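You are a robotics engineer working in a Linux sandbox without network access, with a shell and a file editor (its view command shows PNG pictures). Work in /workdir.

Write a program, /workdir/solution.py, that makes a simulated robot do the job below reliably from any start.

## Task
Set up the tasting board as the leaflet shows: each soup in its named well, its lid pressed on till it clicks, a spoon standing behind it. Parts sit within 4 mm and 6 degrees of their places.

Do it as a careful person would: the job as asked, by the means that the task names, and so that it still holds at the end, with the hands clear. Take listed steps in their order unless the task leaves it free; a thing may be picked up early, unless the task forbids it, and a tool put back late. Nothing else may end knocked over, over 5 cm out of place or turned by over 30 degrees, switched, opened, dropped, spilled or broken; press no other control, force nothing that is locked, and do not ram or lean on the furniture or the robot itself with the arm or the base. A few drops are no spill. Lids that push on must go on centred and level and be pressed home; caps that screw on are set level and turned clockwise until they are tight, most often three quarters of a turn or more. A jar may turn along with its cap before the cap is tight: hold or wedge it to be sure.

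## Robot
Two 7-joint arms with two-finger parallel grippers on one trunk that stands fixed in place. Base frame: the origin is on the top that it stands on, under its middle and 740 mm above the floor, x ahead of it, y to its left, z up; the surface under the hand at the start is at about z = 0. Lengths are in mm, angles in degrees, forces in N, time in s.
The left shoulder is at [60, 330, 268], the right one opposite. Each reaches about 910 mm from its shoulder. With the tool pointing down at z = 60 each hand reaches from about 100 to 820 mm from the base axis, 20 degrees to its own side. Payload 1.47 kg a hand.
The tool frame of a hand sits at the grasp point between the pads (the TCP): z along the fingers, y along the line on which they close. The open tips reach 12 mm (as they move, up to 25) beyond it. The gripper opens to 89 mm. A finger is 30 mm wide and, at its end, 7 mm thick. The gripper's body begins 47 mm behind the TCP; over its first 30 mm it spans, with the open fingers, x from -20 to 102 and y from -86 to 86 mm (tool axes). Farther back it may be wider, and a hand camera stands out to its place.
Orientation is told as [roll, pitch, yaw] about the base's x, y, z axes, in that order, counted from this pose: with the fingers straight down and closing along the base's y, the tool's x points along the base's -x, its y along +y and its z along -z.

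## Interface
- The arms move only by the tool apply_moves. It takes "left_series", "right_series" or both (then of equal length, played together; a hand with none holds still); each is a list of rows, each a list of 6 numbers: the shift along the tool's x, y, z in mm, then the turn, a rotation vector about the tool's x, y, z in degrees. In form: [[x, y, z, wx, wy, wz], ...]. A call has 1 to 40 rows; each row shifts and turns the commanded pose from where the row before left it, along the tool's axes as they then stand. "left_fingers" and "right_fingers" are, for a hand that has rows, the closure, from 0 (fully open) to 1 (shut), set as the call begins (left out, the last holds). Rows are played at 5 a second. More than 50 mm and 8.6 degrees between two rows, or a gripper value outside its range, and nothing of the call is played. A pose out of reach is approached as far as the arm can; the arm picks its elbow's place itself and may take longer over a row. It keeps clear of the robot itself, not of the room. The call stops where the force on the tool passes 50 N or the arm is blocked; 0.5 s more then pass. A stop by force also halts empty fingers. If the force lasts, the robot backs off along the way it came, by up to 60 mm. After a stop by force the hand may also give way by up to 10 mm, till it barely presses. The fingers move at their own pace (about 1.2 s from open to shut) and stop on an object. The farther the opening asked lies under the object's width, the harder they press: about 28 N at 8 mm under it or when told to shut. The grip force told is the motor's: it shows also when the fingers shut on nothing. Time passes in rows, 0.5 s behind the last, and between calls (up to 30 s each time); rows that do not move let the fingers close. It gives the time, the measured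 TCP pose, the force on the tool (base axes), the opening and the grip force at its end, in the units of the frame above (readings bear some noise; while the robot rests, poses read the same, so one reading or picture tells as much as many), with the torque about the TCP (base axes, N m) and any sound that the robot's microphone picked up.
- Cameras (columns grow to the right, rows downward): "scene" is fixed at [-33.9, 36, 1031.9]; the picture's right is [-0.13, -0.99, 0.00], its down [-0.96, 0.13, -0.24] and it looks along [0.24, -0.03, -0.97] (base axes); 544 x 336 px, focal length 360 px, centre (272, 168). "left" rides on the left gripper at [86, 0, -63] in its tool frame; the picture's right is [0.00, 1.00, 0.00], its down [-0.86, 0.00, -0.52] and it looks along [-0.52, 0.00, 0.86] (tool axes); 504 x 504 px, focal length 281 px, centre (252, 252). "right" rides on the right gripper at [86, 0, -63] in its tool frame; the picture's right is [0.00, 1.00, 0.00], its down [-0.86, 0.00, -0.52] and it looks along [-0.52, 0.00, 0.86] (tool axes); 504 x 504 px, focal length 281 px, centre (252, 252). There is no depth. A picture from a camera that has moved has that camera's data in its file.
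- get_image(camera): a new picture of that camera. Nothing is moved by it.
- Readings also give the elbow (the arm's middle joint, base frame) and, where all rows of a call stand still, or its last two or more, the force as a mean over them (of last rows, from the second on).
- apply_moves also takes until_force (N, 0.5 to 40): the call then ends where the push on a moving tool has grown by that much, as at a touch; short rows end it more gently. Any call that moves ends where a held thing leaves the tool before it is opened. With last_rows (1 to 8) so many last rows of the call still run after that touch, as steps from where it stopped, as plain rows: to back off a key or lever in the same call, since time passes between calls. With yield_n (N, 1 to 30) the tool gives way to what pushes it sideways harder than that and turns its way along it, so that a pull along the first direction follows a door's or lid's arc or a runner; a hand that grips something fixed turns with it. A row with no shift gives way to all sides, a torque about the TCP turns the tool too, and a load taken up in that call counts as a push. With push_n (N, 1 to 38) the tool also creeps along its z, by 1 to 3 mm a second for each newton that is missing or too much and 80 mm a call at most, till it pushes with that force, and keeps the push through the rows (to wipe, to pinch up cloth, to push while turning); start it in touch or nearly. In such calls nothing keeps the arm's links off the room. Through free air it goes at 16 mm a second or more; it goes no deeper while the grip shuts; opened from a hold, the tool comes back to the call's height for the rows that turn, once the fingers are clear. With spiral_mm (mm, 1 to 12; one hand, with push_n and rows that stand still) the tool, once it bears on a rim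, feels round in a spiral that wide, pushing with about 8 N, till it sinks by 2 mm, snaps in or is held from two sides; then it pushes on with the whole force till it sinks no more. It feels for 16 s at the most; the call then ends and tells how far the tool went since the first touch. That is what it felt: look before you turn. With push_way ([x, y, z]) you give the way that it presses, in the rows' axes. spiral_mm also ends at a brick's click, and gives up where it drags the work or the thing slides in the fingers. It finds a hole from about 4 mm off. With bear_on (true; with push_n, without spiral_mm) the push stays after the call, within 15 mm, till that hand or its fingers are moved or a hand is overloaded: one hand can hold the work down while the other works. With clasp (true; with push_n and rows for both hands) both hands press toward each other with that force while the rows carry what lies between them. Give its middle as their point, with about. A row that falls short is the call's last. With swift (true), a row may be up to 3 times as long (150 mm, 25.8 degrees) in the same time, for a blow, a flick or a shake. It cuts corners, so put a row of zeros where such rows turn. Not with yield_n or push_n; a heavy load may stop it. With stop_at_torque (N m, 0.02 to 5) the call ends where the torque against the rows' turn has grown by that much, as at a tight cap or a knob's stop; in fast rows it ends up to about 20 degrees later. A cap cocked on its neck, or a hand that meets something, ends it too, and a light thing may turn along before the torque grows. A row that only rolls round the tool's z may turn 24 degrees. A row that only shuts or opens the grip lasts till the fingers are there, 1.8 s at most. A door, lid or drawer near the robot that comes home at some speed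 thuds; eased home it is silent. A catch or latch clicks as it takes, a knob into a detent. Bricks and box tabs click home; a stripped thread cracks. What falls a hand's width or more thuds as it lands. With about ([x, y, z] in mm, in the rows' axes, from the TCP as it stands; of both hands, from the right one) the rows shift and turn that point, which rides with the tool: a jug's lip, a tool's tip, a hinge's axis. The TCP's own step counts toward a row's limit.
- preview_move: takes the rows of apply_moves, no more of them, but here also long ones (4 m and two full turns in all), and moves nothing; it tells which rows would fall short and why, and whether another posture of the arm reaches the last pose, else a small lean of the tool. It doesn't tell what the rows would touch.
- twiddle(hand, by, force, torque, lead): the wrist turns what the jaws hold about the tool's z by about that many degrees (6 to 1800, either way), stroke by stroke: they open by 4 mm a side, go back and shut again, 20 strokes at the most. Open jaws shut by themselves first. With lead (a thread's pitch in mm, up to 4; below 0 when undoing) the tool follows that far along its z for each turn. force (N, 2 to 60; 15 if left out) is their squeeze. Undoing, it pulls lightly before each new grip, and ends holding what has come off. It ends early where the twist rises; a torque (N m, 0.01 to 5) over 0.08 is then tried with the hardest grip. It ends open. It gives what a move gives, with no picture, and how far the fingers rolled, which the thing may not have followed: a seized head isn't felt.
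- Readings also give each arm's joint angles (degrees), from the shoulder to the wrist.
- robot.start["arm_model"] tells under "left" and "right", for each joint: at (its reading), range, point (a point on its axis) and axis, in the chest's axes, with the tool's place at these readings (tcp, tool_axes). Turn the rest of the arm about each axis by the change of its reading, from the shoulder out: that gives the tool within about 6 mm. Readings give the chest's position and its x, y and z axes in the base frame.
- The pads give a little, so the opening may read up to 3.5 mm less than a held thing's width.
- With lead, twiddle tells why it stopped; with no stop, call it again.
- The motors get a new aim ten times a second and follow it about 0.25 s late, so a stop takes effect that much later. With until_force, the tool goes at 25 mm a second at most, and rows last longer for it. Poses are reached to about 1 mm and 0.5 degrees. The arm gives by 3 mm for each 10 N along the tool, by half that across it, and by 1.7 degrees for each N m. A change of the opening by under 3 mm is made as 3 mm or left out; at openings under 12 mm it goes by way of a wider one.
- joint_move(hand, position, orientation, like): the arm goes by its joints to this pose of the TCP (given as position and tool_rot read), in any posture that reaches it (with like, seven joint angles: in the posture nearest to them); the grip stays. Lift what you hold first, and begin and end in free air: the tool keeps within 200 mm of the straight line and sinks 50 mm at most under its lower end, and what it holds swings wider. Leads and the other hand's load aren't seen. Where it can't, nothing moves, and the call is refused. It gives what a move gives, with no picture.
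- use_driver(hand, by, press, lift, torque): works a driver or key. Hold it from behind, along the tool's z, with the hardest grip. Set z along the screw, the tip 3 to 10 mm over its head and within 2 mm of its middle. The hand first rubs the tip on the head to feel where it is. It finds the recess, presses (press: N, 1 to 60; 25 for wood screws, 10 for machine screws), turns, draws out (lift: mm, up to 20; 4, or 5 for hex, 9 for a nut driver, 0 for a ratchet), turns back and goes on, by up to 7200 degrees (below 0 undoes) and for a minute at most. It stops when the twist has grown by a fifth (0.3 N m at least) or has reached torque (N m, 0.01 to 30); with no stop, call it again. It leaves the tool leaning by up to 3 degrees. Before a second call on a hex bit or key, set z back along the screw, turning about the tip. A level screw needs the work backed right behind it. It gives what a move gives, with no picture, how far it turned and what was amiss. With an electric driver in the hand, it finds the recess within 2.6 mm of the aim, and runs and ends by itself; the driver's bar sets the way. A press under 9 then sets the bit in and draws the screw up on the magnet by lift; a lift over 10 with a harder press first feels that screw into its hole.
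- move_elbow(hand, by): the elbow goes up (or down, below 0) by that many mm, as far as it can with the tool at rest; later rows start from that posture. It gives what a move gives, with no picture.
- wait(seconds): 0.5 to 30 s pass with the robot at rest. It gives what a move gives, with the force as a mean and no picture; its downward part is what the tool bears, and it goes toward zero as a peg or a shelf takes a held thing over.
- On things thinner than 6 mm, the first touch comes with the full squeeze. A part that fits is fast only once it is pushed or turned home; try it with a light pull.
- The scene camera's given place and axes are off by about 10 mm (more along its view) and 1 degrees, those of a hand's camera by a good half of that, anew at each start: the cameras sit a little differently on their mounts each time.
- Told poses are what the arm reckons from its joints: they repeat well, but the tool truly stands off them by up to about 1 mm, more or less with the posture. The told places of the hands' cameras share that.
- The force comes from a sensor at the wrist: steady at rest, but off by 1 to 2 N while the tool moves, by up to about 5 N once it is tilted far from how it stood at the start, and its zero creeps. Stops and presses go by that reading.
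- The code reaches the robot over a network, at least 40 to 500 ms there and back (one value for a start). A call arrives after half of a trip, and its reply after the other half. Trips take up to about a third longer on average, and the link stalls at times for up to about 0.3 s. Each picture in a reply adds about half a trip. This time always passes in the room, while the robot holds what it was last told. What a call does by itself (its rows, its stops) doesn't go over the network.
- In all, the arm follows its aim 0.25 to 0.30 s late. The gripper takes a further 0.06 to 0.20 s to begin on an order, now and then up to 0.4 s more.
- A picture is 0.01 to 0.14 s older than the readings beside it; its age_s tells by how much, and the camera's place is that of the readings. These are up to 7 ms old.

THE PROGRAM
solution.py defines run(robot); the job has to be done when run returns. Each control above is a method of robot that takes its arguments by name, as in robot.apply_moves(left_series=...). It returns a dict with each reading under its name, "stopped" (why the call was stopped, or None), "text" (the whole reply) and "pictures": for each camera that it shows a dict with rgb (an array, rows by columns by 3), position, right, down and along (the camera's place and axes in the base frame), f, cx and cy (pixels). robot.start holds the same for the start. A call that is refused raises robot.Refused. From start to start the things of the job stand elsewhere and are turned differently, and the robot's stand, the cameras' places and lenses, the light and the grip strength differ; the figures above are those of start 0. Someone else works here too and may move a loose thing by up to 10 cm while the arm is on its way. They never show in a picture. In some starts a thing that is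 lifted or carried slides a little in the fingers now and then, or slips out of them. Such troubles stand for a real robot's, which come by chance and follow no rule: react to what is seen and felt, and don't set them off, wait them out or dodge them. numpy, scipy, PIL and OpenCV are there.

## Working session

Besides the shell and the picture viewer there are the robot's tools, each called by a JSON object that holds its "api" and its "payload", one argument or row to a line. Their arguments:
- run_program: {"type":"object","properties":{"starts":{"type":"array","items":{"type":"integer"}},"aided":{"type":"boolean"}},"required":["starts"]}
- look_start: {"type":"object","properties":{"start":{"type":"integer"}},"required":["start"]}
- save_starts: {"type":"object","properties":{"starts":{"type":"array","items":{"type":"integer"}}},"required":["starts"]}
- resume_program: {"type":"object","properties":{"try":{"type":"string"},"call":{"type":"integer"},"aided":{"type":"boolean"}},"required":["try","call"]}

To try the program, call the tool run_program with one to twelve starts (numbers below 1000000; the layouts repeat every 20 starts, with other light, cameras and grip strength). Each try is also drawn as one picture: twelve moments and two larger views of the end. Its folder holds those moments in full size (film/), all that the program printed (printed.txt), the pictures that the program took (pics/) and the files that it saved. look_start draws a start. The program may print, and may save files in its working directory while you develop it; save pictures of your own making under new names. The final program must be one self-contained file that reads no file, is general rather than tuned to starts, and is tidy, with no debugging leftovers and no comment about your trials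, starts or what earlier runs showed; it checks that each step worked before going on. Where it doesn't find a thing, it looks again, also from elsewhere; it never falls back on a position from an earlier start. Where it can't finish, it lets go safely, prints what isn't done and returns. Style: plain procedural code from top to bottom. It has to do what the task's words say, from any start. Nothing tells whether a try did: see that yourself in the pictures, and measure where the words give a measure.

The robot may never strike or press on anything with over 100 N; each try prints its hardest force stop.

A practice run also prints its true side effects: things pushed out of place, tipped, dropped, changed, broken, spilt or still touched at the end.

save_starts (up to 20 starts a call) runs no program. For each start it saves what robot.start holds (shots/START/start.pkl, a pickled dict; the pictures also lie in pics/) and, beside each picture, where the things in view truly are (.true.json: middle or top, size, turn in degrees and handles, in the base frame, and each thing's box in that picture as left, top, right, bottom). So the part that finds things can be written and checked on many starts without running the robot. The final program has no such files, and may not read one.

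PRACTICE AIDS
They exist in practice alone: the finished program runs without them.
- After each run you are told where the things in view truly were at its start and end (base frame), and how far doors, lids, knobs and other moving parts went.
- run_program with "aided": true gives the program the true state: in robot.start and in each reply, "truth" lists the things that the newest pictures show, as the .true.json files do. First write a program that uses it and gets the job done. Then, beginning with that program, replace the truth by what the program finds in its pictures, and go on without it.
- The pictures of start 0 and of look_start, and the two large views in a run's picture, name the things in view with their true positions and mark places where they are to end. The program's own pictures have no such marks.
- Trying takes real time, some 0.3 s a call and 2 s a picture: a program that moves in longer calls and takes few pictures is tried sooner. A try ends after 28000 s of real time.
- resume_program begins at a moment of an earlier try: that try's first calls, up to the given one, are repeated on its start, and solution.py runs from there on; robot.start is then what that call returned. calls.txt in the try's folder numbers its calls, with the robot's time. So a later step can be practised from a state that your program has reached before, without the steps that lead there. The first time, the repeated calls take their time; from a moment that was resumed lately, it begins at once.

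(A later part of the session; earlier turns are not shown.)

```bash
cd /workdir && cat build.sh && cat src/a_head.py src/b_motion.py
```

```text
#!/bin/sh
cd /workdir
cat src/a_head.py src/b_motion.py src/c_vision.py src/d_plan.py src/e_job.py > solution.py
[ "$1" = final ] || cat src/z_dev.py >> solution.py
python3 -m py_compile solution.py && wc -l solution.py
"""Sets up the soup tasting board: cups into their wells, lids pressed on, spoons stood behind.

Lengths are in mm and angles in degrees, in the base frame. A pose is (x, y, z, pitch, yaw).
For a hand, the pitch leans the tool about the line on which its fingers close, and the yaw
counts on past half a turn, so that it also tells how far the wrist is wound.
"""
from itertools import product

import cv2
import numpy as np
from scipy.ndimage import map_coordinates
from scipy.optimize import least_squares
from scipy.spatial.transform import Rotation

SIDE = {"left": 1, "right": -1}
OTHER = {"left": "right", "right": "left"}
SHOULDER = {"left": np.array([60.0, 330, 268]), "right": np.array([60.0, -330, 268])}
TOOL_DOWN = np.diag([-1.0, 1.0, -1.0])
FULL_WIDTH = 88.8

# The board, in its own axes: x away from the label strip, y along the row of wells.
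WELL_YS = (120, 40, -40, -120)
BOARD_TOP, HOLE_X = 22.6, 50.0
TABLE_HALF, TABLE_BACK = 600, 265   # the free top, counted from the board in its middle
BLOCK_YS = (66, 22, -22, -66)
BLOCK_TOP, BLOCK_FLOOR = 22.0, 6.0
BOWL_MIDDLE, BOWL_OFFSET = 76.0, 2.3   # along a spoon from the end of its handle, and off its axis
CARRY_HEIGHT = 32.0                 # of a carried thing's underside: enough to clear the board
SOUP_HUES = {"tomato": 15, "corn": 51, "split pea": 75}
DARK_SOUP = "black bean"

# A thing's pose is that of its marked point: a cup's rim, a lid's flange, a spoon's lower end.
# Per kind: that point's height over the thing's underside, its height where the thing belongs,
# how far the TCP stands above it in the grip, the thing's radius, the opening before the grip,
# the opening asked for, and the opening with the thing in the grip.
KINDS = {
    "cup": {"depth": 44.2, "to": 53.2, "above": 6.0, "radius": 26.0, "open": 70, "shut": 46, "width": 50},
    "lid": {"depth": 7.4, "to": 56.6, "above": 27.0, "radius": 28.4, "open": 52, "shut": 28, "width": 37},
    "spoon": {"depth": 0.0, "to": 9.0, "above": 73.0, "radius": 3.0, "open": 30, "shut": 0, "width": 6},
}

readings = {}   # the robot's latest readings
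replies = []    # what the robot has told of each move
aim = {}        # per hand: the commanded pose and the commanded tool axes
mount = {}      # per hand: how its camera really sits (a shift and a turn in the camera's axes)
white = {}      # per hand: the colour that white has in its camera
world = {}      # what was last seen of the things on the table


def turned(pose):
    return Rotation.from_euler("yz", np.asarray(pose, float)[..., 3:5], degrees=True).as_matrix()


def placed(pose, points):
    """Points given in the axes of a thing at this pose, in the base frame."""
    return np.asarray(points, float) @ turned(pose).T + pose[:3]


def gap(a, b):
    return float(np.hypot(a[0] - b[0], a[1] - b[1]))


def at_height(pose, z):
    return np.r_[pose[:2], z, pose[3:]]


def raised(pose, by):
    return pose + np.array([0, 0, by, 0, 0])


class Stuck(Exception):
    """A step cannot be done; the text tells why."""


# ---------------------------------------------------------------- moving the arms

def tool_axes(pose):
    return turned(pose) @ TOOL_DOWN


def bearing(hand, pose):
    out = np.asarray(pose)[..., :2] - SHOULDER[hand][:2]
    return np.degrees(np.arctan2(out[..., 1], out[..., 0]))


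def winding(hand, pose):
    """How far the last joint is turned, from 0 at one end of its range to 360 at the other."""
    return SIDE[hand] * (np.asarray(pose)[..., 4] - bearing(hand, pose))


def within_reach(hand, poses):
    """Whether the arm takes these poses neither stretched, folded nor wound to its end."""
    along = tool_axes(poses)[..., 2]
    flange = poses[..., :3] - 247 * along - SHOULDER[hand]
    depth = (flange * along).sum(axis=-1)
    span = np.hypot(depth, np.sqrt((flange ** 2).sum(axis=-1) - depth ** 2) - 76)
    apart = np.linalg.norm((flange + SHOULDER[hand] - SHOULDER[OTHER[hand]])[..., :2], axis=-1)
    return (span > 135) & (span < 630) & (apart > 230) & (np.abs(winding(hand, poses) - 180) < 148)


def measured(hand):
    """The hand's pose as it reads, with the yaw wound as it was commanded, and its axes."""
    place, turn = np.array(readings[hand + "_position"]), readings[hand + "_tool_rot"]
    axes = Rotation.from_euler("xyz", turn, degrees=True).as_matrix()
    wound = aim[hand][0][4] if hand in aim else bearing(hand, place) + SIDE[hand] * (readings[hand + "_joint angles"][6] + 180)
    yaw = np.degrees(np.arctan2(-axes[0, 1], axes[1, 1]))
    pitch = np.degrees(np.arctan2(-axes[2, 0], axes[2, 2]))
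    return np.r_[place, pitch, yaw + 360 * round((wound - yaw) / 360)], axes @ TOOL_DOWN


def steps_along(start, waypoints, step, turn=7.5):
    """Poses from start through the waypoints, a row apart, easing in and out of each long leg."""
    poses = []
    for end in np.array(waypoints, float):
        span = max(np.linalg.norm(end[:3] - start[:3]) / step, np.hypot(*(end[3:] - start[3:])) / turn)
        pace = np.ones(max(int(np.ceil(span)), 1))
        if span > 1.5 and 8 < step <= 50:
            pace = np.r_[0.4, pace, 0.4]
        poses += [start + (end - start) * part for part in np.cumsum(pace) / pace.sum()]
        start = end
    return np.array(poses)


def rows_for(hand, poses):
    place, axes = aim[hand][0][:3], aim[hand][1]
    rows = []
    for pose in poses:
        new_axes = tool_axes(pose)
        turn = Rotation.from_matrix(axes.T @ new_axes).as_rotvec(degrees=True)
        rows.append(np.r_[axes.T @ (pose[:3] - place), turn].tolist())
        place, axes = pose[:3], new_axes
    return {hand + "_series": rows}


def can_follow(robot, hand, waypoints):
    """Asks the robot whether the arm would get through the waypoints."""
    try:
        reply = robot.preview_move(**rows_for(hand, steps_along(aim[hand][0], waypoints, 300, 45)))
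    except robot.Refused:
        return False
    return "fall short" not in reply["text"]


def move(robot, hand, waypoints, step=45, width=None, rest=0, **options):
    """Moves through the waypoints; returns why the arm stopped early, or None."""
    poses = steps_along(aim[hand][0], waypoints, step)
    poses = np.vstack([poses] + [poses[-1:]] * rest)
    if width is not None:
        options[hand + "_fingers"] = float(np.clip(1 - width / FULL_WIDTH, 0, 1))
    for first in range(0, len(poses), 40):
        part = poses[first:first + 40]
        reply = robot.apply_moves(**rows_for(hand, part), **options)
        readings.update(reply)
        replies.append(reply["text"])
        stopped = reply["stopped"] or ("out of reach" if "out of reach" in reply["text"] else None)
        if not stopped:
            aim[hand] = part[-1], tool_axes(part[-1])
            continue
        nearest = part[np.argmin(np.linalg.norm(part[:, :3] - readings[hand + "_position"], axis=1))]
        nearest = at_height(nearest, readings[hand + "_position"][2])
        aim[hand] = nearest, tool_axes(nearest)
        if "row's line" not in stopped:
            aim[hand] = measured(hand)
        return stopped
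    return None


def set_fingers(robot, hand, width):
    move(robot, hand, [aim[hand][0]], width=width)
    return readings[hand + "_gripper_width"]


def rise(robot, hand, z, step=30):
    """Goes straight up to that height, if the hand is lower."""
    top = at_height(aim[hand][0], z)
    for _ in range(3):
        if aim[hand][0][2] < z - 0.5:
            move(robot, hand, [top], step)


def lower(robot, hand, pose, force, step=4):
    """Goes gently down to a pose, taking out what the arm lags sideways; tells of a touch."""
    for left, pace in ((10, 5), (0, step)):
        if aim[hand][0][2] > pose[2] + left + 0.5:
            lag = np.clip(aim[hand][0][:2] - measured(hand)[0][:2], -1.5, 1.5)
            if move(robot, hand, [pose + np.r_[lag, left, 0, 0]], pace, until_force=force):
                return True
    return False


def way_between(start, pose, height):
    """Waypoints from start to a pose, at that height or above, over the open middle of the table."""
    first, last = (at_height(place, max(place[2], height)) for place in (start, pose))
    way = [first, last, pose]
    if gap(first, last) > 90 or abs(first[4] - last[4]) > 20:
        way[1:1] = [np.r_[np.clip(place[0], 270, world["middle"][0] + 55), place[1:]] for place in (first, last)]
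    return [place for place, before in zip(way, [start] + way) if np.abs(place - before).max() > 0.01] or [pose]


def travel(robot, hand, pose, height, step=45, width=None):
    park(robot, OTHER[hand])
    return move(robot, hand, way_between(aim[hand][0], pose, height), step, width)


def park(robot, hand):
    """Takes the hand aside and sets the elbow upright, which keeps it away from the wall."""
    side, here = SIDE[hand], aim[hand][0]
    pose = np.array([350, side * max(side * world["middle"][1] + 400, 340), 330, 0, side * 90.0])
    if np.abs(here - pose).max() < 10:
        return
    clear = np.r_[np.clip(here[0], 270, world["middle"][0] + 55), here[1], max(here[2], 260), here[3:]]
    if np.abs(clear - here).max() > 1:
        move(robot, hand, [at_height(here, max(here[2], 190)), clear])
    joints = [-side * bearing(hand, pose), -25, 0, 125, 0, 80, winding(hand, pose) - 180]
    try:
        readings.update(robot.joint_move(hand=hand, position=pose[:3].tolist(), orientation=[0.0, 0.0, pose[4]], like=joints))
        aim[hand] = pose, tool_axes(pose)
        if readings["stopped"]:
            aim[hand] = measured(hand)
    except robot.Refused:
        move(robot, hand, [pose])
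```

```bash
cd /workdir && cat src/c_vision.py
```

```text
# ---------------------------------------------------------------- outlines of the things
# An outline is a list of edge points (x, y, z), each with the level direction (dx, dy) in
# which the picture gets brighter there.

def circle(radius, count, brighter, x=0, y=0, z=0):
    """A round edge; brighter is 1 where the outside is the brighter side, else -1."""
    angles = np.arange(count) * 2 * np.pi / count
    return [(x + radius * c, y + radius * s, z, brighter * c, brighter * s)
            for c, s in zip(np.cos(angles), np.sin(angles))]


def oblong(x0, x1, half, pitch, z=0):
    """The edge of a bright oblong."""
    along, across = np.arange(-half + 5, half - 4, pitch), np.arange(x0 + 4, x1 - 3, pitch / 3)
    return ([(x, y, z, way, 0) for x, way in ((x0, 1), (x1, -1)) for y in along]
            + [(x, way * half, z, 0, -way) for way in (1, -1) for x in across])


def oval(length, width, count, x=0):
    """The edge of a bright oval that is long in x."""
    angles = np.arange(count) * 2 * np.pi / count
    inward = -np.c_[np.cos(angles) / length, np.sin(angles) / width]
    inward /= np.linalg.norm(inward, axis=1, keepdims=True)
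    return [(x + length / 2 * np.cos(a), width / 2 * np.sin(a), 0, *way) for a, way in zip(angles, inward)]


def handle(length, pitch):
    """The end of a spoon's handle and that much of its sides."""
    return ([point for point in circle(3, 20, -1) if point[0] < 0]
            + [(x, 3 * way, 0, 0, -way) for way in (1, -1) for x in np.arange(0, length, pitch)])


STRIP_EDGE = oblong(-58, -30, 160.2, 10, z=0.4)
HOLE_EDGES = [point for y in WELL_YS for point in circle(3.6, 10, 1, x=HOLE_X, y=y)]
WELL_EDGES = [point for y in WELL_YS for point in circle(20.7, 20, 1, y=y)]

# Each outline comes with the layer of the picture in which it shows best.
OUTLINES = {name: (layer, np.array(points, float)) for name, layer, points in (
    ("strip", "grey", STRIP_EDGE),
    ("board", "grey", STRIP_EDGE + HOLE_EDGES),
    ("bare board", "grey", STRIP_EDGE + HOLE_EDGES + WELL_EDGES),
    ("well", "grey", circle(20.7, 32, 1)),
    ("hole", "grey", circle(3.6, 20, 1)),
    ("cup", "blue", circle(25.7, 32, -1) + circle(23.8, 32, 1)),
    ("far cup", "blue", circle(26.6, 24, -1) + circle(22.6, 24, 1)),
    ("lid", "blue", circle(28.4, 48, -1)),
    ("held lid", "blue", circle(18.2, 32, -1, z=10.6) + [point for point in circle(28.4, 48, -1, z=-7.4) if point[0] < -8]),
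    ("block", "blue", oblong(-22, 22, 85, 8)),
    ("leaflet", "blue", [(0, y, 0, 1, 0) for y in range(-200, 201, 20)] + 3 * [(8, 214, 0, 0, -1), (8, -214, 0, 0, 1)]),
    ("tip", "orange", handle(7, 1.5)),
    ("bowl", "orange", [point for point in oval(30, 19, 32) if point[0] > -13]),
)}
NEARBY = [(x, y, 0) for x in (0, -4, 4) for y in (0, -4, 4)]


def hand_boxes(width):
    """The fingers, their links, the body and the camera as boxes (low, high) in tool axes."""
    half, tip = width / 2, 25 - 13 * (width / FULL_WIDTH) ** 3
    boxes = []
    for way in (1, -1):
        boxes += [np.sort([[-15, way * half, tip - 40], [15, way * (half + 12), tip]], axis=0),
                  np.sort([[-18, way * (half + 4), -47], [18, way * (half + 36), tip - 36]], axis=0)]
    return np.array(boxes + [[[-40, -half - 42, -260], [40, half + 42, -47]], [[0, -40, -110], [102, 40, -47]]])


# ---------------------------------------------------------------- seeing

def make_view(hand, picture):
    """A picture with its camera, and with a mask of what the fingers leave free."""
    left, _, right = np.linalg.svd(np.array([picture["right"], picture["down"], picture["along"]], float).T)
    view = {"hand": hand, "told place": np.array(picture["position"], float), "told axes": left @ right,
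            "f": picture["f"], "centre": np.array([picture["cx"], picture["cy"]]) - 0.5,
            "rgb": picture["rgb"].astype(np.float32)}
    view["blue"] = cv2.GaussianBlur(view["rgb"][..., 2], (0, 0), 0.6)
    view["grey"] = cv2.GaussianBlur(view["rgb"].mean(axis=2), (0, 0), 0.6)
    balanced = cv2.GaussianBlur(view["rgb"], (0, 0), 0.6) * np.float32(255 / white[hand])
    hue = cv2.cvtColor(balanced, cv2.COLOR_RGB2HSV)[..., 0]
    view["orange"] = np.clip(balanced[..., 0] - 1.7 * balanced[..., 2], 0, 80) * np.clip((14 - np.abs(hue - 25)) / 4, 0, 1)
    view["free"] = np.zeros(view["grey"].shape, np.float32)
    view["free"][4:-4, 4:-4] = 1
    pose, axes = measured(hand)
    for box in hand_boxes(readings[hand + "_gripper_width"])[:4]:
        hide(view, np.array(list(product(*box.T))) @ axes.T + pose[:3])
    return view


def hide(view, points):
    """Masks the part of the picture that a body with these corners covers."""
    cv2.fillConvexPoly(view["free"], cv2.convexHull(np.clip(project(view, points), -5000, 5000).astype(np.int32)), 0)


def look(robot, hand):
    return make_view(hand, robot.get_image(camera=hand)["pictures"][hand])


def camera(view, fix=None):
    fix = mount[view["hand"]] if fix is None else fix
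    axes = view["told axes"]
    return view["told place"] + axes @ fix[:3], axes @ Rotation.from_rotvec(fix[3:], degrees=True).as_matrix()


def project(view, points, fix=None):
    place, axes = camera(view, fix)
    local = (points - place) @ axes
    return view["centre"] + view["f"] * local[..., :2] / np.maximum(local[..., 2:], 1.0)


def values_at(image, pixels, order=1):
    return map_coordinates(image, [pixels[..., 1], pixels[..., 0]], order=order, prefilter=False)


def search(view, name, around, reach, yaws=(0,), cell=2.0, step=2.0, least=0.5):
    """Poses within reach of a point where the picture fits an outline, the best first."""
    layer, outline = OUTLINES[name]
    margin, size = int((np.hypot(*outline[:, :2].T).max() + step) / cell) + 2, int(reach / cell)
    ticks = np.arange(-size - margin, size + margin + 1) * cell
    grid = np.stack(np.meshgrid(ticks, ticks, [0], indexing="ij"), axis=-1)[:, :, 0] + around[:3]
    pixels = project(view, grid).astype(np.float32)
    top = np.log(cv2.remap(view[layer], pixels, None, cv2.INTER_LINEAR) + 10)
    top[cv2.remap(view["free"], pixels, None, cv2.INTER_NEAREST) == 0] = np.nan
    scores = np.zeros((len(yaws), 2 * size + 1, 2 * size + 1), np.float32)
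    for score, yaw in zip(scores, yaws):
        turn = turned([0, 0, 0, 0, yaw])[:2, :2]
        for point in outline:
            sides = [np.rint(turn @ (point[:2] + way * step * point[3:5]) / cell).astype(int) + margin for way in (1, -1)]
            bright, dark = (top[row:row + 2 * size + 1, column:column + 2 * size + 1] for row, column in sides)
            score += np.nan_to_num(np.tanh((bright - dark) / 0.15)) / len(outline)
    best = scores.max(axis=0)
    spread = int(20 / cell) * 2 + 1
    peaks = np.argwhere((best >= least) & (best == cv2.dilate(best, np.ones((spread, spread)))))
    peaks = sorted(map(tuple, peaks), key=lambda peak: -best[peak])[:10]
    return [(np.r_[grid[row + margin, column + margin], 0, yaws[scores[:, row, column].argmax()]], best[row, column])
            for row, column in peaks]


def match_edges(view, name, pose, reach):
    """For each point of the outline at this pose: the edge nearby in the picture, if any."""
    layer, outline = OUTLINES[name]
    points, ways = outline[:, :3], np.c_[outline[:, 3:], np.zeros(len(outline))]
    pixels, beside, ahead = (project(view, placed(pose, points + shift)) for shift in (0, np.cross(ways, [0, 0, 0.1]), 0.1 * ways))
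    normals = (beside - pixels)[:, ::-1] * [1, -1]
    normals *= np.sign((normals * (ahead - pixels)).sum(axis=1, keepdims=True)) / (np.linalg.norm(normals, axis=1, keepdims=True) + 1e-9)
    ticks = np.arange(-reach - 0.75, reach + 0.76, 0.25)
    profiles = values_at(view[layer], pixels[:, None] + ticks[:, None] * normals[:, None], order=3)
    slopes = profiles[:, 4:] - profiles[:, :-4]
    peak = np.clip(slopes.argmax(axis=1), 1, slopes.shape[1] - 2)
    before, at, after = (slopes[np.arange(len(peak)), peak + k] for k in (-1, 0, 1))
    offsets = ticks[2:-2][peak] + 0.125 * np.clip((before - after) / (before - 2 * at + after - 1e-9), -2, 2)
    visible = values_at(view["free"], pixels, order=0) > 0
    found = visible & (at > 1 + 0.02 * profiles.mean(axis=1)) & (np.abs(offsets) < reach)
    return points[found], (pixels + offsets[:, None] * normals)[found], normals[found], visible.sum()


def misfit(view, match, pose, fix=None):
    points, pixels, normals, _ = match
    return ((project(view, placed(pose, points), fix) - pixels) * normals).sum(axis=1)


def fit(view, name, pose, slack, reaches=(5, 3, 2)):
    """Draws an outline onto the edges in the picture; slack tells how far each part of the
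    pose may be off. Returns the pose and the share of the visible outline that bears it out."""
    first, slack = np.array(pose, float), np.array(slack, float)
    change = np.zeros(5)
    for reach in reaches:
        match = match_edges(view, name, first + change * slack, reach)
        if len(match[0]) < 8 or match[3] < 0.3 * len(OUTLINES[name][1]):
            return first, 0.0

        def errors(trial):
            off = misfit(view, match, first + trial * slack) / (0.2 * reach)
            return np.r_[np.sign(off) * np.sqrt(np.log1p(off ** 2)), trial]

        change = least_squares(errors, change, max_nfev=20).x
    pose = first + change * slack
    return pose, (np.abs(misfit(view, match, pose)) < 1.0).sum() / match[3]


def best_fit(view, name, pose, shifts, slack, reaches=(5, 3, 2)):
    """The best of the fits that begin at these shifts from the pose."""
    return max((fit(view, name, pose + np.r_[shift, 0, 0], slack, reaches) for shift in shifts), key=lambda result: result[1])


def colour_at(view, points):
    pixels = project(view, np.array(points, float))
    pixels = pixels[values_at(view["free"], pixels, order=0) > 0]
    if len(pixels) < 0.5 * len(points):
        return None
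    return np.median([values_at(view["rgb"][..., band], pixels) for band in range(3)], axis=1)


def soup_of(view, colour, backdrop):
    """Which soup has this colour. Glare only adds white, so the white part is left out."""
    light, around = (np.array([colour, backdrop]) / white[view["hand"]]) ** 2.2
    tint = light - light.min()
    if tint.max() < 0.25 * around.max():
        return DARK_SOUP
    hue = cv2.cvtColor(np.float32([[tint ** (1 / 2.2)]]), cv2.COLOR_RGB2HSV)[0, 0, 0]
    return min(SOUP_HUES, key=lambda soup: abs((hue - SOUP_HUES[soup] + 180) % 360 - 180))


def soup_in(view, cup):
    colour = colour_at(view, placed(cup, np.array(circle(6, 8, 1) + circle(11, 8, 1))[:, :3]))
    return None if colour is None else soup_of(view, colour, np.median(view["rgb"][view["free"] > 0], axis=0))


def find_board(view, around, reach, name="board"):
    """The board's pose, from its white label strip and its holes; None if it isn't in view."""
    around, yaws = np.r_[around[:2], BOARD_TOP], np.arange(-30, 31, 2.0)
    rough = "strip" if name == "board" else name
    for pose, _ in search(view, rough, around, reach, yaws, cell=3, step=4, least=0.25)[:2]:
        pose, share = fit(view, name, pose, (9, 9, 8, 0, 3), (12, 8, 5, 3, 2))
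        if share > 0.7:
            return pose
    return None


def calibrate(hand, matches, board):
    """Works out how the camera sits, from views of the board with the wrist turned several ways."""
    def errors(values):
        fix, board, shifts = values[:6], np.r_[values[6:8], BOARD_TOP, 0, values[8]], values[9:].reshape(-1, 3)
        offs = [misfit(view, match, board + np.r_[shift, 0, 0], fix) / 0.3 for (view, match), shift in zip(matches, shifts)]
        offs = np.concatenate(offs)
        return np.r_[np.sign(offs) * np.sqrt(2 * np.sqrt(1 + offs ** 2) - 2), fix * [0.2, 0.2, 0.12, 2, 2, 2], 4 * shifts.ravel()]

    first = np.r_[mount[hand], board[[0, 1, 4]], np.zeros(3 * len(matches))]
    values = least_squares(errors, first, max_nfev=40).x
    mount[hand] = values[:6]
    return np.r_[values[6:8], BOARD_TOP, 0, values[8]]


def on_board(x, y, z):
    board = world["board"]
    return np.r_[placed(board, [x, y, 0])[:2], z, 0, board[4]]


def in_block(y):
    block = world["block"]
    return np.r_[placed(block, [0, y, 0])[:2], BLOCK_FLOOR, 0, block[4]]


def over_board(poses, margin=0):
    local = np.abs((poses[..., :3] - world["board"][:3]) @ turned(world["board"]))
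    return (local[..., 0] < 63 + margin) & (local[..., 1] < 165 + margin)


def loose(pose):
    """Whether a place lies on the free top: not on the board, nor among the stock behind."""
    middle = world["middle"]
    return not over_board(pose) and 0 < pose[0] < middle[0] + TABLE_BACK and abs(pose[1] - middle[1]) < TABLE_HALF


def find_block(view, around, reach):
    fits = [fit(view, "block", pose, (4, 4, 0, 0, 3))
            for pose, _ in search(view, "block", np.r_[around[:2], BLOCK_TOP], reach, np.arange(-90, 90, 5.0), 3, 5, least=0.7)[:3]]
    fits = [(share, pose) for pose, share in fits if share > 0.8 and loose(pose)]
    return max(fits, key=lambda pair: pair[0])[1] if fits else None


def notice(view, around, reach):
    """Notes the loose cups and lids that the view shows within reach of a point."""
    for pose, _ in search(view, "far cup", np.r_[around[:2], KINDS["cup"]["depth"]], reach, cell=1, least=0.65):
        soup = soup_in(view, pose)
        if soup and loose(pose):
            world["cups"] = {name: cup for name, cup in world["cups"].items() if gap(cup, pose) > 25} | {soup: pose}
    for pose, _ in search(view, "lid", np.r_[around[:2], KINDS["lid"]["depth"]], reach, step=4, least=0.7):
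        pose, share = fit(view, "lid", pose, (4, 4, 0, 0, 0))
        colour = colour_at(view, placed(pose, np.array(circle(24, 16, 1))[:, :3]))
        pale = colour is not None and np.ptp(np.log(colour / white[view["hand"]])) < 0.25
        if share > 0.85 and pale and loose(pose):
            world["lids"] = [lid for lid in world["lids"] if gap(lid, pose) > 35] + [pose]


def lean_of(view, y, yaw):
    """Where the spoon behind the well at y enters the board, and how far its bowl stands from
    upright, in the axes of a hand at this yaw that faces it. None if no spoon stands there."""
    foot = np.r_[on_board(HOLE_X, y, BOARD_TOP)[:4], yaw]
    foot, foot_share = best_fit(view, "tip", foot, NEARBY, (3, 3, 0, 0, 0))
    upright = np.r_[foot[:2], KINDS["spoon"]["to"] + BOWL_MIDDLE, -90, yaw]
    bowl, share = best_fit(view, "bowl", upright, 2 * np.array(NEARBY), (4, 4, 0, 0, 0), (10, 6, 4))
    if min(foot_share, share) < 0.4:
        return None
    return foot, (bowl[:3] - upright[:3] + BOWL_OFFSET * turned(world["board"])[:, 0]) @ turned(foot)
```

```bash
cd /workdir && cat src/d_plan.py src/z_dev.py
```

```text
# ---------------------------------------------------------------- choosing grips and ways

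def obstacles():
    """What stands on the table, as upright posts (x, y, radius, height)."""
    middle = world["middle"]
    posts = [(*shoulder[:2], 55, 500) for shoulder in SHOULDER.values()] + [(15, 0, 55, 500)]
    posts += [(x, middle[1] + TABLE_HALF + 100, 100, 500) for x in range(0, 800, 50)]
    posts += [(middle[0] + TABLE_BACK + 50, middle[1] + y, 50, 120) for y in range(-TABLE_HALF, TABLE_HALF, 40)]
    posts += [(*placed(world["leaflet"], [x, y, 0])[:2], 12, 1.75 * x + 10)
              for x in range(10, 170, 20) for y in range(-200, 201, 20)]
    posts += [(*on_board(x, y, 0)[:2], 18, BOARD_TOP) for x in (-47, 47) for y in range(-150, 151, 25)]
    posts += [(*cup[:2], 26, cup[2] + 1) for cup in world["cups"].values()]
    posts += [(*lid[:2], 28, lid[2] + 7) for lid in world["lids"]]
    for kind, y in world["done"]:
        posts.append((*target_of(kind, y)[:2], *{"cup": (26, 54), "lid": (28, 63), "spoon": (9, 100)}[kind]))
    if world["block"] is not None:
        posts += [(*in_block(y)[:2], 26, BLOCK_TOP) for y in BLOCK_YS] + [(*in_block(y)[:2], 9, 97) for y in world["spoons"]]
    return np.array(posts, float)


def target_of(kind, y):
    return on_board(HOLE_X if kind == "spoon" else 0, y, KINDS[kind]["to"])


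def hand_points(width, back):
    """Points all over the hand, up to that far behind the TCP, in tool axes."""
    points = np.vstack([list(product(*(np.linspace(low, high, int((high - low) / 28) + 2) for low, high in box.T)))
                        for box in hand_boxes(width)])
    return points[points[:, 2] > -back]


def with_hand(poses, points):
    return np.einsum("nij,pj->npi", tool_axes(poses), points) + poses[:, None, :3]


def tightness(poses, width, spot):
    """How far the hand at each pose falls short of a good gap to all but the thing at the spot."""
    points, posts = with_hand(poses, hand_points(width, 200)), obstacles()
    distances = np.hypot(*(posts[:, :2] - spot[:2]).T)
    least = np.full(len(poses), 30.0)
    for x, y, radius, height in posts[(distances > 12) & (distances < 300)]:
        beside, over = np.hypot(points[..., 0] - x, points[..., 1] - y) - radius, points[..., 2] - height
        least = np.minimum(least, np.maximum(beside, over).min(axis=1))
    return 30 - least


def grip_poses(kind, spot, pitch, yaws):
    """Poses of the hand with a thing at that spot between its fingers."""
    poses = np.array([[*spot[:2], spot[2] + KINDS[kind]["above"], pitch, yaw] for yaw in yaws])
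    if kind == "lid":
        poses[:, 2] += 14 * abs(np.sin(np.radians(pitch))) - 24 * (1 - np.cos(np.radians(pitch)))
        poses[:, :3] -= 14 * tool_axes(poses)[..., 2] * [1, 1, 0]
    return poses


def ranked_grips(kind, spots, target):
    """Ways to take one of the things at these spots to the target, the best first: the hand, the
    spot, and the hand's poses at both ends. Upright is best; near a shoulder the hand has to lean."""
    grips, usual = [], "left" if kind == "cup" else "right"
    pitches = {"cup": (0, -8, -16, -24, 12), "lid": (0, -6, -12, -18), "spoon": (0, 10, 20, -10)}[kind]
    turns = np.arange(-360, 361, 180.0) + 90 if kind == "spoon" else np.arange(-360, 361, 15.0)
    for pitch, hand, spot in product(pitches, SIDE, spots):
        picks, puts = (grip_poses(kind, end, pitch, turns + (kind == "spoon") * end[4]) for end in (spot, target))
        picks = picks[within_reach(hand, picks) & within_reach(hand, raised(picks, 70))]
        puts = puts[within_reach(hand, puts) & within_reach(hand, raised(puts, 60))
                    & (within_reach(hand, puts * [1, 1, 1, 0, 1]) | (kind != "lid"))]
        if not len(picks) or not len(puts):
            continue
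        pick_costs, put_costs = (0.1 * tightness(poses, KINDS[kind]["open"], end) ** 2 + 0.02 * np.abs(winding(hand, poses) - 140)
                                 for poses, end in ((picks, spot), (puts, target)))
        for missed in world["missed"]:
            pick_costs += 10 * (np.abs(picks - missed) < [20, 20, 20, 3, 25]).all(axis=1)
        swing = puts[None, :, 4] - picks[:, None, 4]
        costs = abs(pitch) + 20 * (hand != usual) + pick_costs[:, None] + put_costs + 0.03 * np.abs(swing)
        if kind == "spoon":
            costs[np.cos(np.radians(swing - target[4] + spot[4])) < 0] = np.inf
        grips += [(row.min(), hand, spot, pick, puts[row.argmin()]) for pick, row in zip(picks, costs) if row.min() < np.inf]
    return [grip[1:] for grip in sorted(grips, key=lambda grip: grip[0])]


def choose_grip(robot, kind, spots, target):
    """The best grip that the arm can really get to and carry through."""
    for hand, spot, pick, put in ranked_grips(kind, spots, target)[:80]:
        park(robot, OTHER[hand])
        way = way_between(aim[hand][0], pick, 150) + way_between(pick, put, 120)
        if can_follow(robot, hand, way):
            return hand, spot, pick, put
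    raise Stuck(f"no hand can take the {kind} to its place")


def low_ways(hand, kind, held, end):
    """Ways for the held thing to the end pose, the best first. They keep it low and over bare
    table, where a fall does least harm, and pass over other things only if need be."""
    start, size, posts = aim[hand][0], KINDS[kind], obstacles()
    underside = held + [0, 0, -size["depth"]] @ tool_axes(end)
    points = np.vstack([underside, hand_points(size["width"], 50)])
    margins = np.r_[size["radius"] + 10, np.full(len(points) - 1, 13)]
    low, high = np.minimum(start, end)[:2] - 100, np.maximum(start, end)[:2] + 101
    posts = posts[(posts[:, 3] < 200) & (posts[:, :2] > low - 140).all(axis=1) & (posts[:, :2] < high + 140).all(axis=1)]
    ways = []
    for via in product(np.arange(low[0], high[0], 45), np.arange(low[1], high[1], 45)):
        first, second = gap(start, via), gap(via, end)
        corners = np.array([start, np.r_[via, 0, start[3:] + (end - start)[3:] * first / (first + second)], end])
        marks = np.linspace(0, first + second, int(max((first + second) / 16, abs(end[4] - start[4]) / 7)) + 2)
        poses = np.array([np.interp(marks, [0, first, first + second], part) for part in corners.T]).T * [1, 1, 0, 1, 1]
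        spread = with_hand(poses, points)
        near = np.hypot(spread[..., :1] - posts[:, 0], spread[..., 1:2] - posts[:, 1]) < posts[:, 2] + margins[:, None]
        floor = CARRY_HEIGHT - spread[:, 0, 2]
        needs = np.clip(np.where(near, posts[:, 3] + 9 - spread[..., 2:], 0).max(axis=(1, 2)), floor, floor + 100)
        poses[:, 2] = (needs - 1.5 * np.maximum(np.abs(marks - marks[:, None]) - 20, 0)).max(axis=1)
        if within_reach(hand, poses[2:-2]).all():
            risk = 1 + (poses[:, 2] - floor) / 10 + 3 * over_board(spread[:, 0], 30)
            ways.append((risk.mean() * (first + second), np.vstack([poses, end])))
    return [way for _, way in sorted(ways, key=lambda way: way[0])]


def free_spot(hand):
    """A place on the bare table in front, with much room around it."""
    spots = np.array([(x, world["middle"][1] + y, 0, 0, 0) for x in range(160, 460, 20) for y in range(-400, 401, 20)], float)
    spots[:, 4] = bearing(hand, spots) + SIDE[hand] * 180
    spots, posts = spots[within_reach(hand, raised(spots, 30)) & ~over_board(spots)], obstacles()
    room = (np.linalg.norm(spots[:, None, :2] - posts[:, :2], axis=2) - posts[:, 2]).min(axis=1)
    return spots[np.argmax(np.minimum(room, 110) - 0.1 * np.linalg.norm(spots[:, :2] - aim[hand][0][:2], axis=1))]




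# ---- development wrapper
import pickle, time, traceback
np.set_printoptions(precision=1, suppress=True, linewidth=200)
LOG = open('log.txt', 'w')
DEV = {'n': 0, 'pic': 0, 'el': -999, 'truth': []}
def note(*a):
    print('   #', *[round(float(x), 2) if isinstance(x, (float, np.floating)) else x for x in a], file=LOG, flush=True)
def _near(r, h):
    p = readings[h + '_position']
    T = [t for t in r.get('truth') or [] if gap(t['centre'], p) < 30 and 'board' not in t['name'] and 'block' not in t['name']]
    return ' | '.join(f"{t['name'].split()[0] if 'soup' in t['name'] else t['name'].split()[1]} d{(np.array(t['centre']) - p).round(1).tolist()} z{t['foot_top_z']} yaw{t['yaw']} tilt{t['tilt']}" for t in T)
class Proxy:
    def __init__(s, robot): s.r = robot; s.start = robot.start; s.Refused = robot.Refused
    def __getattr__(s, name):
        def call(**k):
            r = getattr(s.r, name)(**k); DEV['n'] += 1
            h = k.get('hand') or k.get('camera') or ('left' if 'left_series' in k else 'right')
            if name == 'get_image':
                DEV['pic'] += 1; DEV['truth'] = r.get('truth') or []
                pickle.dump({'pic': r['pictures'][h], 'r': {a: b for a, b in readings.items() if a not in ('pictures', 'arm_model', 'truth')}, 'truth': r.get('truth'), 'mount': dict(mount), 'white': dict(white), 'world': world, 'tag': DEV.get('tag')}, open(f"{h[0]}{DEV['n']:03d}.pkl", 'wb'))
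                print(DEV['n'], h[0], 'PIC', _near(r, h), file=LOG, flush=True)
            elif name == 'preview_move':
                if 'fall short' in r['text']: print(DEV['n'], h[0], 'PREVIEW', r['text'][:150], file=LOG, flush=True)
            elif h + '_position' in r:
                DEV['el'] = max(DEV['el'], r['left_elbow'][1] - world['middle'][1])
                extra = [l[:170] for l in r['text'].split('\n') if not l.startswith(('left_', 'right_', 'chest', 't:', 'left joints', 'right joints', 'stops so', 'head'))]
                extra = ['TOUCH' if 'as much as was asked' in l else l for l in extra]
                print(DEV['n'], h[0], name[:5], {a: (round(b, 2) if isinstance(b, float) else b) for a, b in k.items() if 'series' not in a and a not in ('hand', 'position', 'orientation', 'like')} or '', r[h + '_position'], r[h + '_tool_rot'], 'F', r[h + '_ft_force'], 'w', r[h + '_gripper_width'], 'q', [round(a) for a in r[h + '_joint angles']], 't', r['t'], extra or '', file=LOG, flush=True)
            return r
        return call
def _trace(name, tag=False):
    f = globals()[name]
    def g(*a, **k):
        args = [x for x in a if isinstance(x, (str, int))]
        if tag: DEV['tag'] = (name, *args); print('==', name, *args, file=LOG, flush=True)
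        t0 = time.process_time(); r = f(*a, **k)
        if not tag: note(name, *args, '->', r, 'cpu', time.process_time() - t0)
        return r
    globals()[name] = g
for _n in ('serve', 'survey', 'meet_board', 'set_cup', 'set_lid', 'set_spoon', 'fetch', 'deliver', 'straighten', 'put_aside'): _trace(_n, True)
for _n in ('choose_grip', 'sight'): _trace(_n)
_run = run
def run(robot):
    try: _run(Proxy(robot))
    except Exception: traceback.print_exc(file=LOG); print(traceback.format_exc()[-400:])
    note('mount', mount, 'elbow-by', DEV['el'], world)
    print('elbow', round(DEV['el']), 'done', len(world['done']))
```

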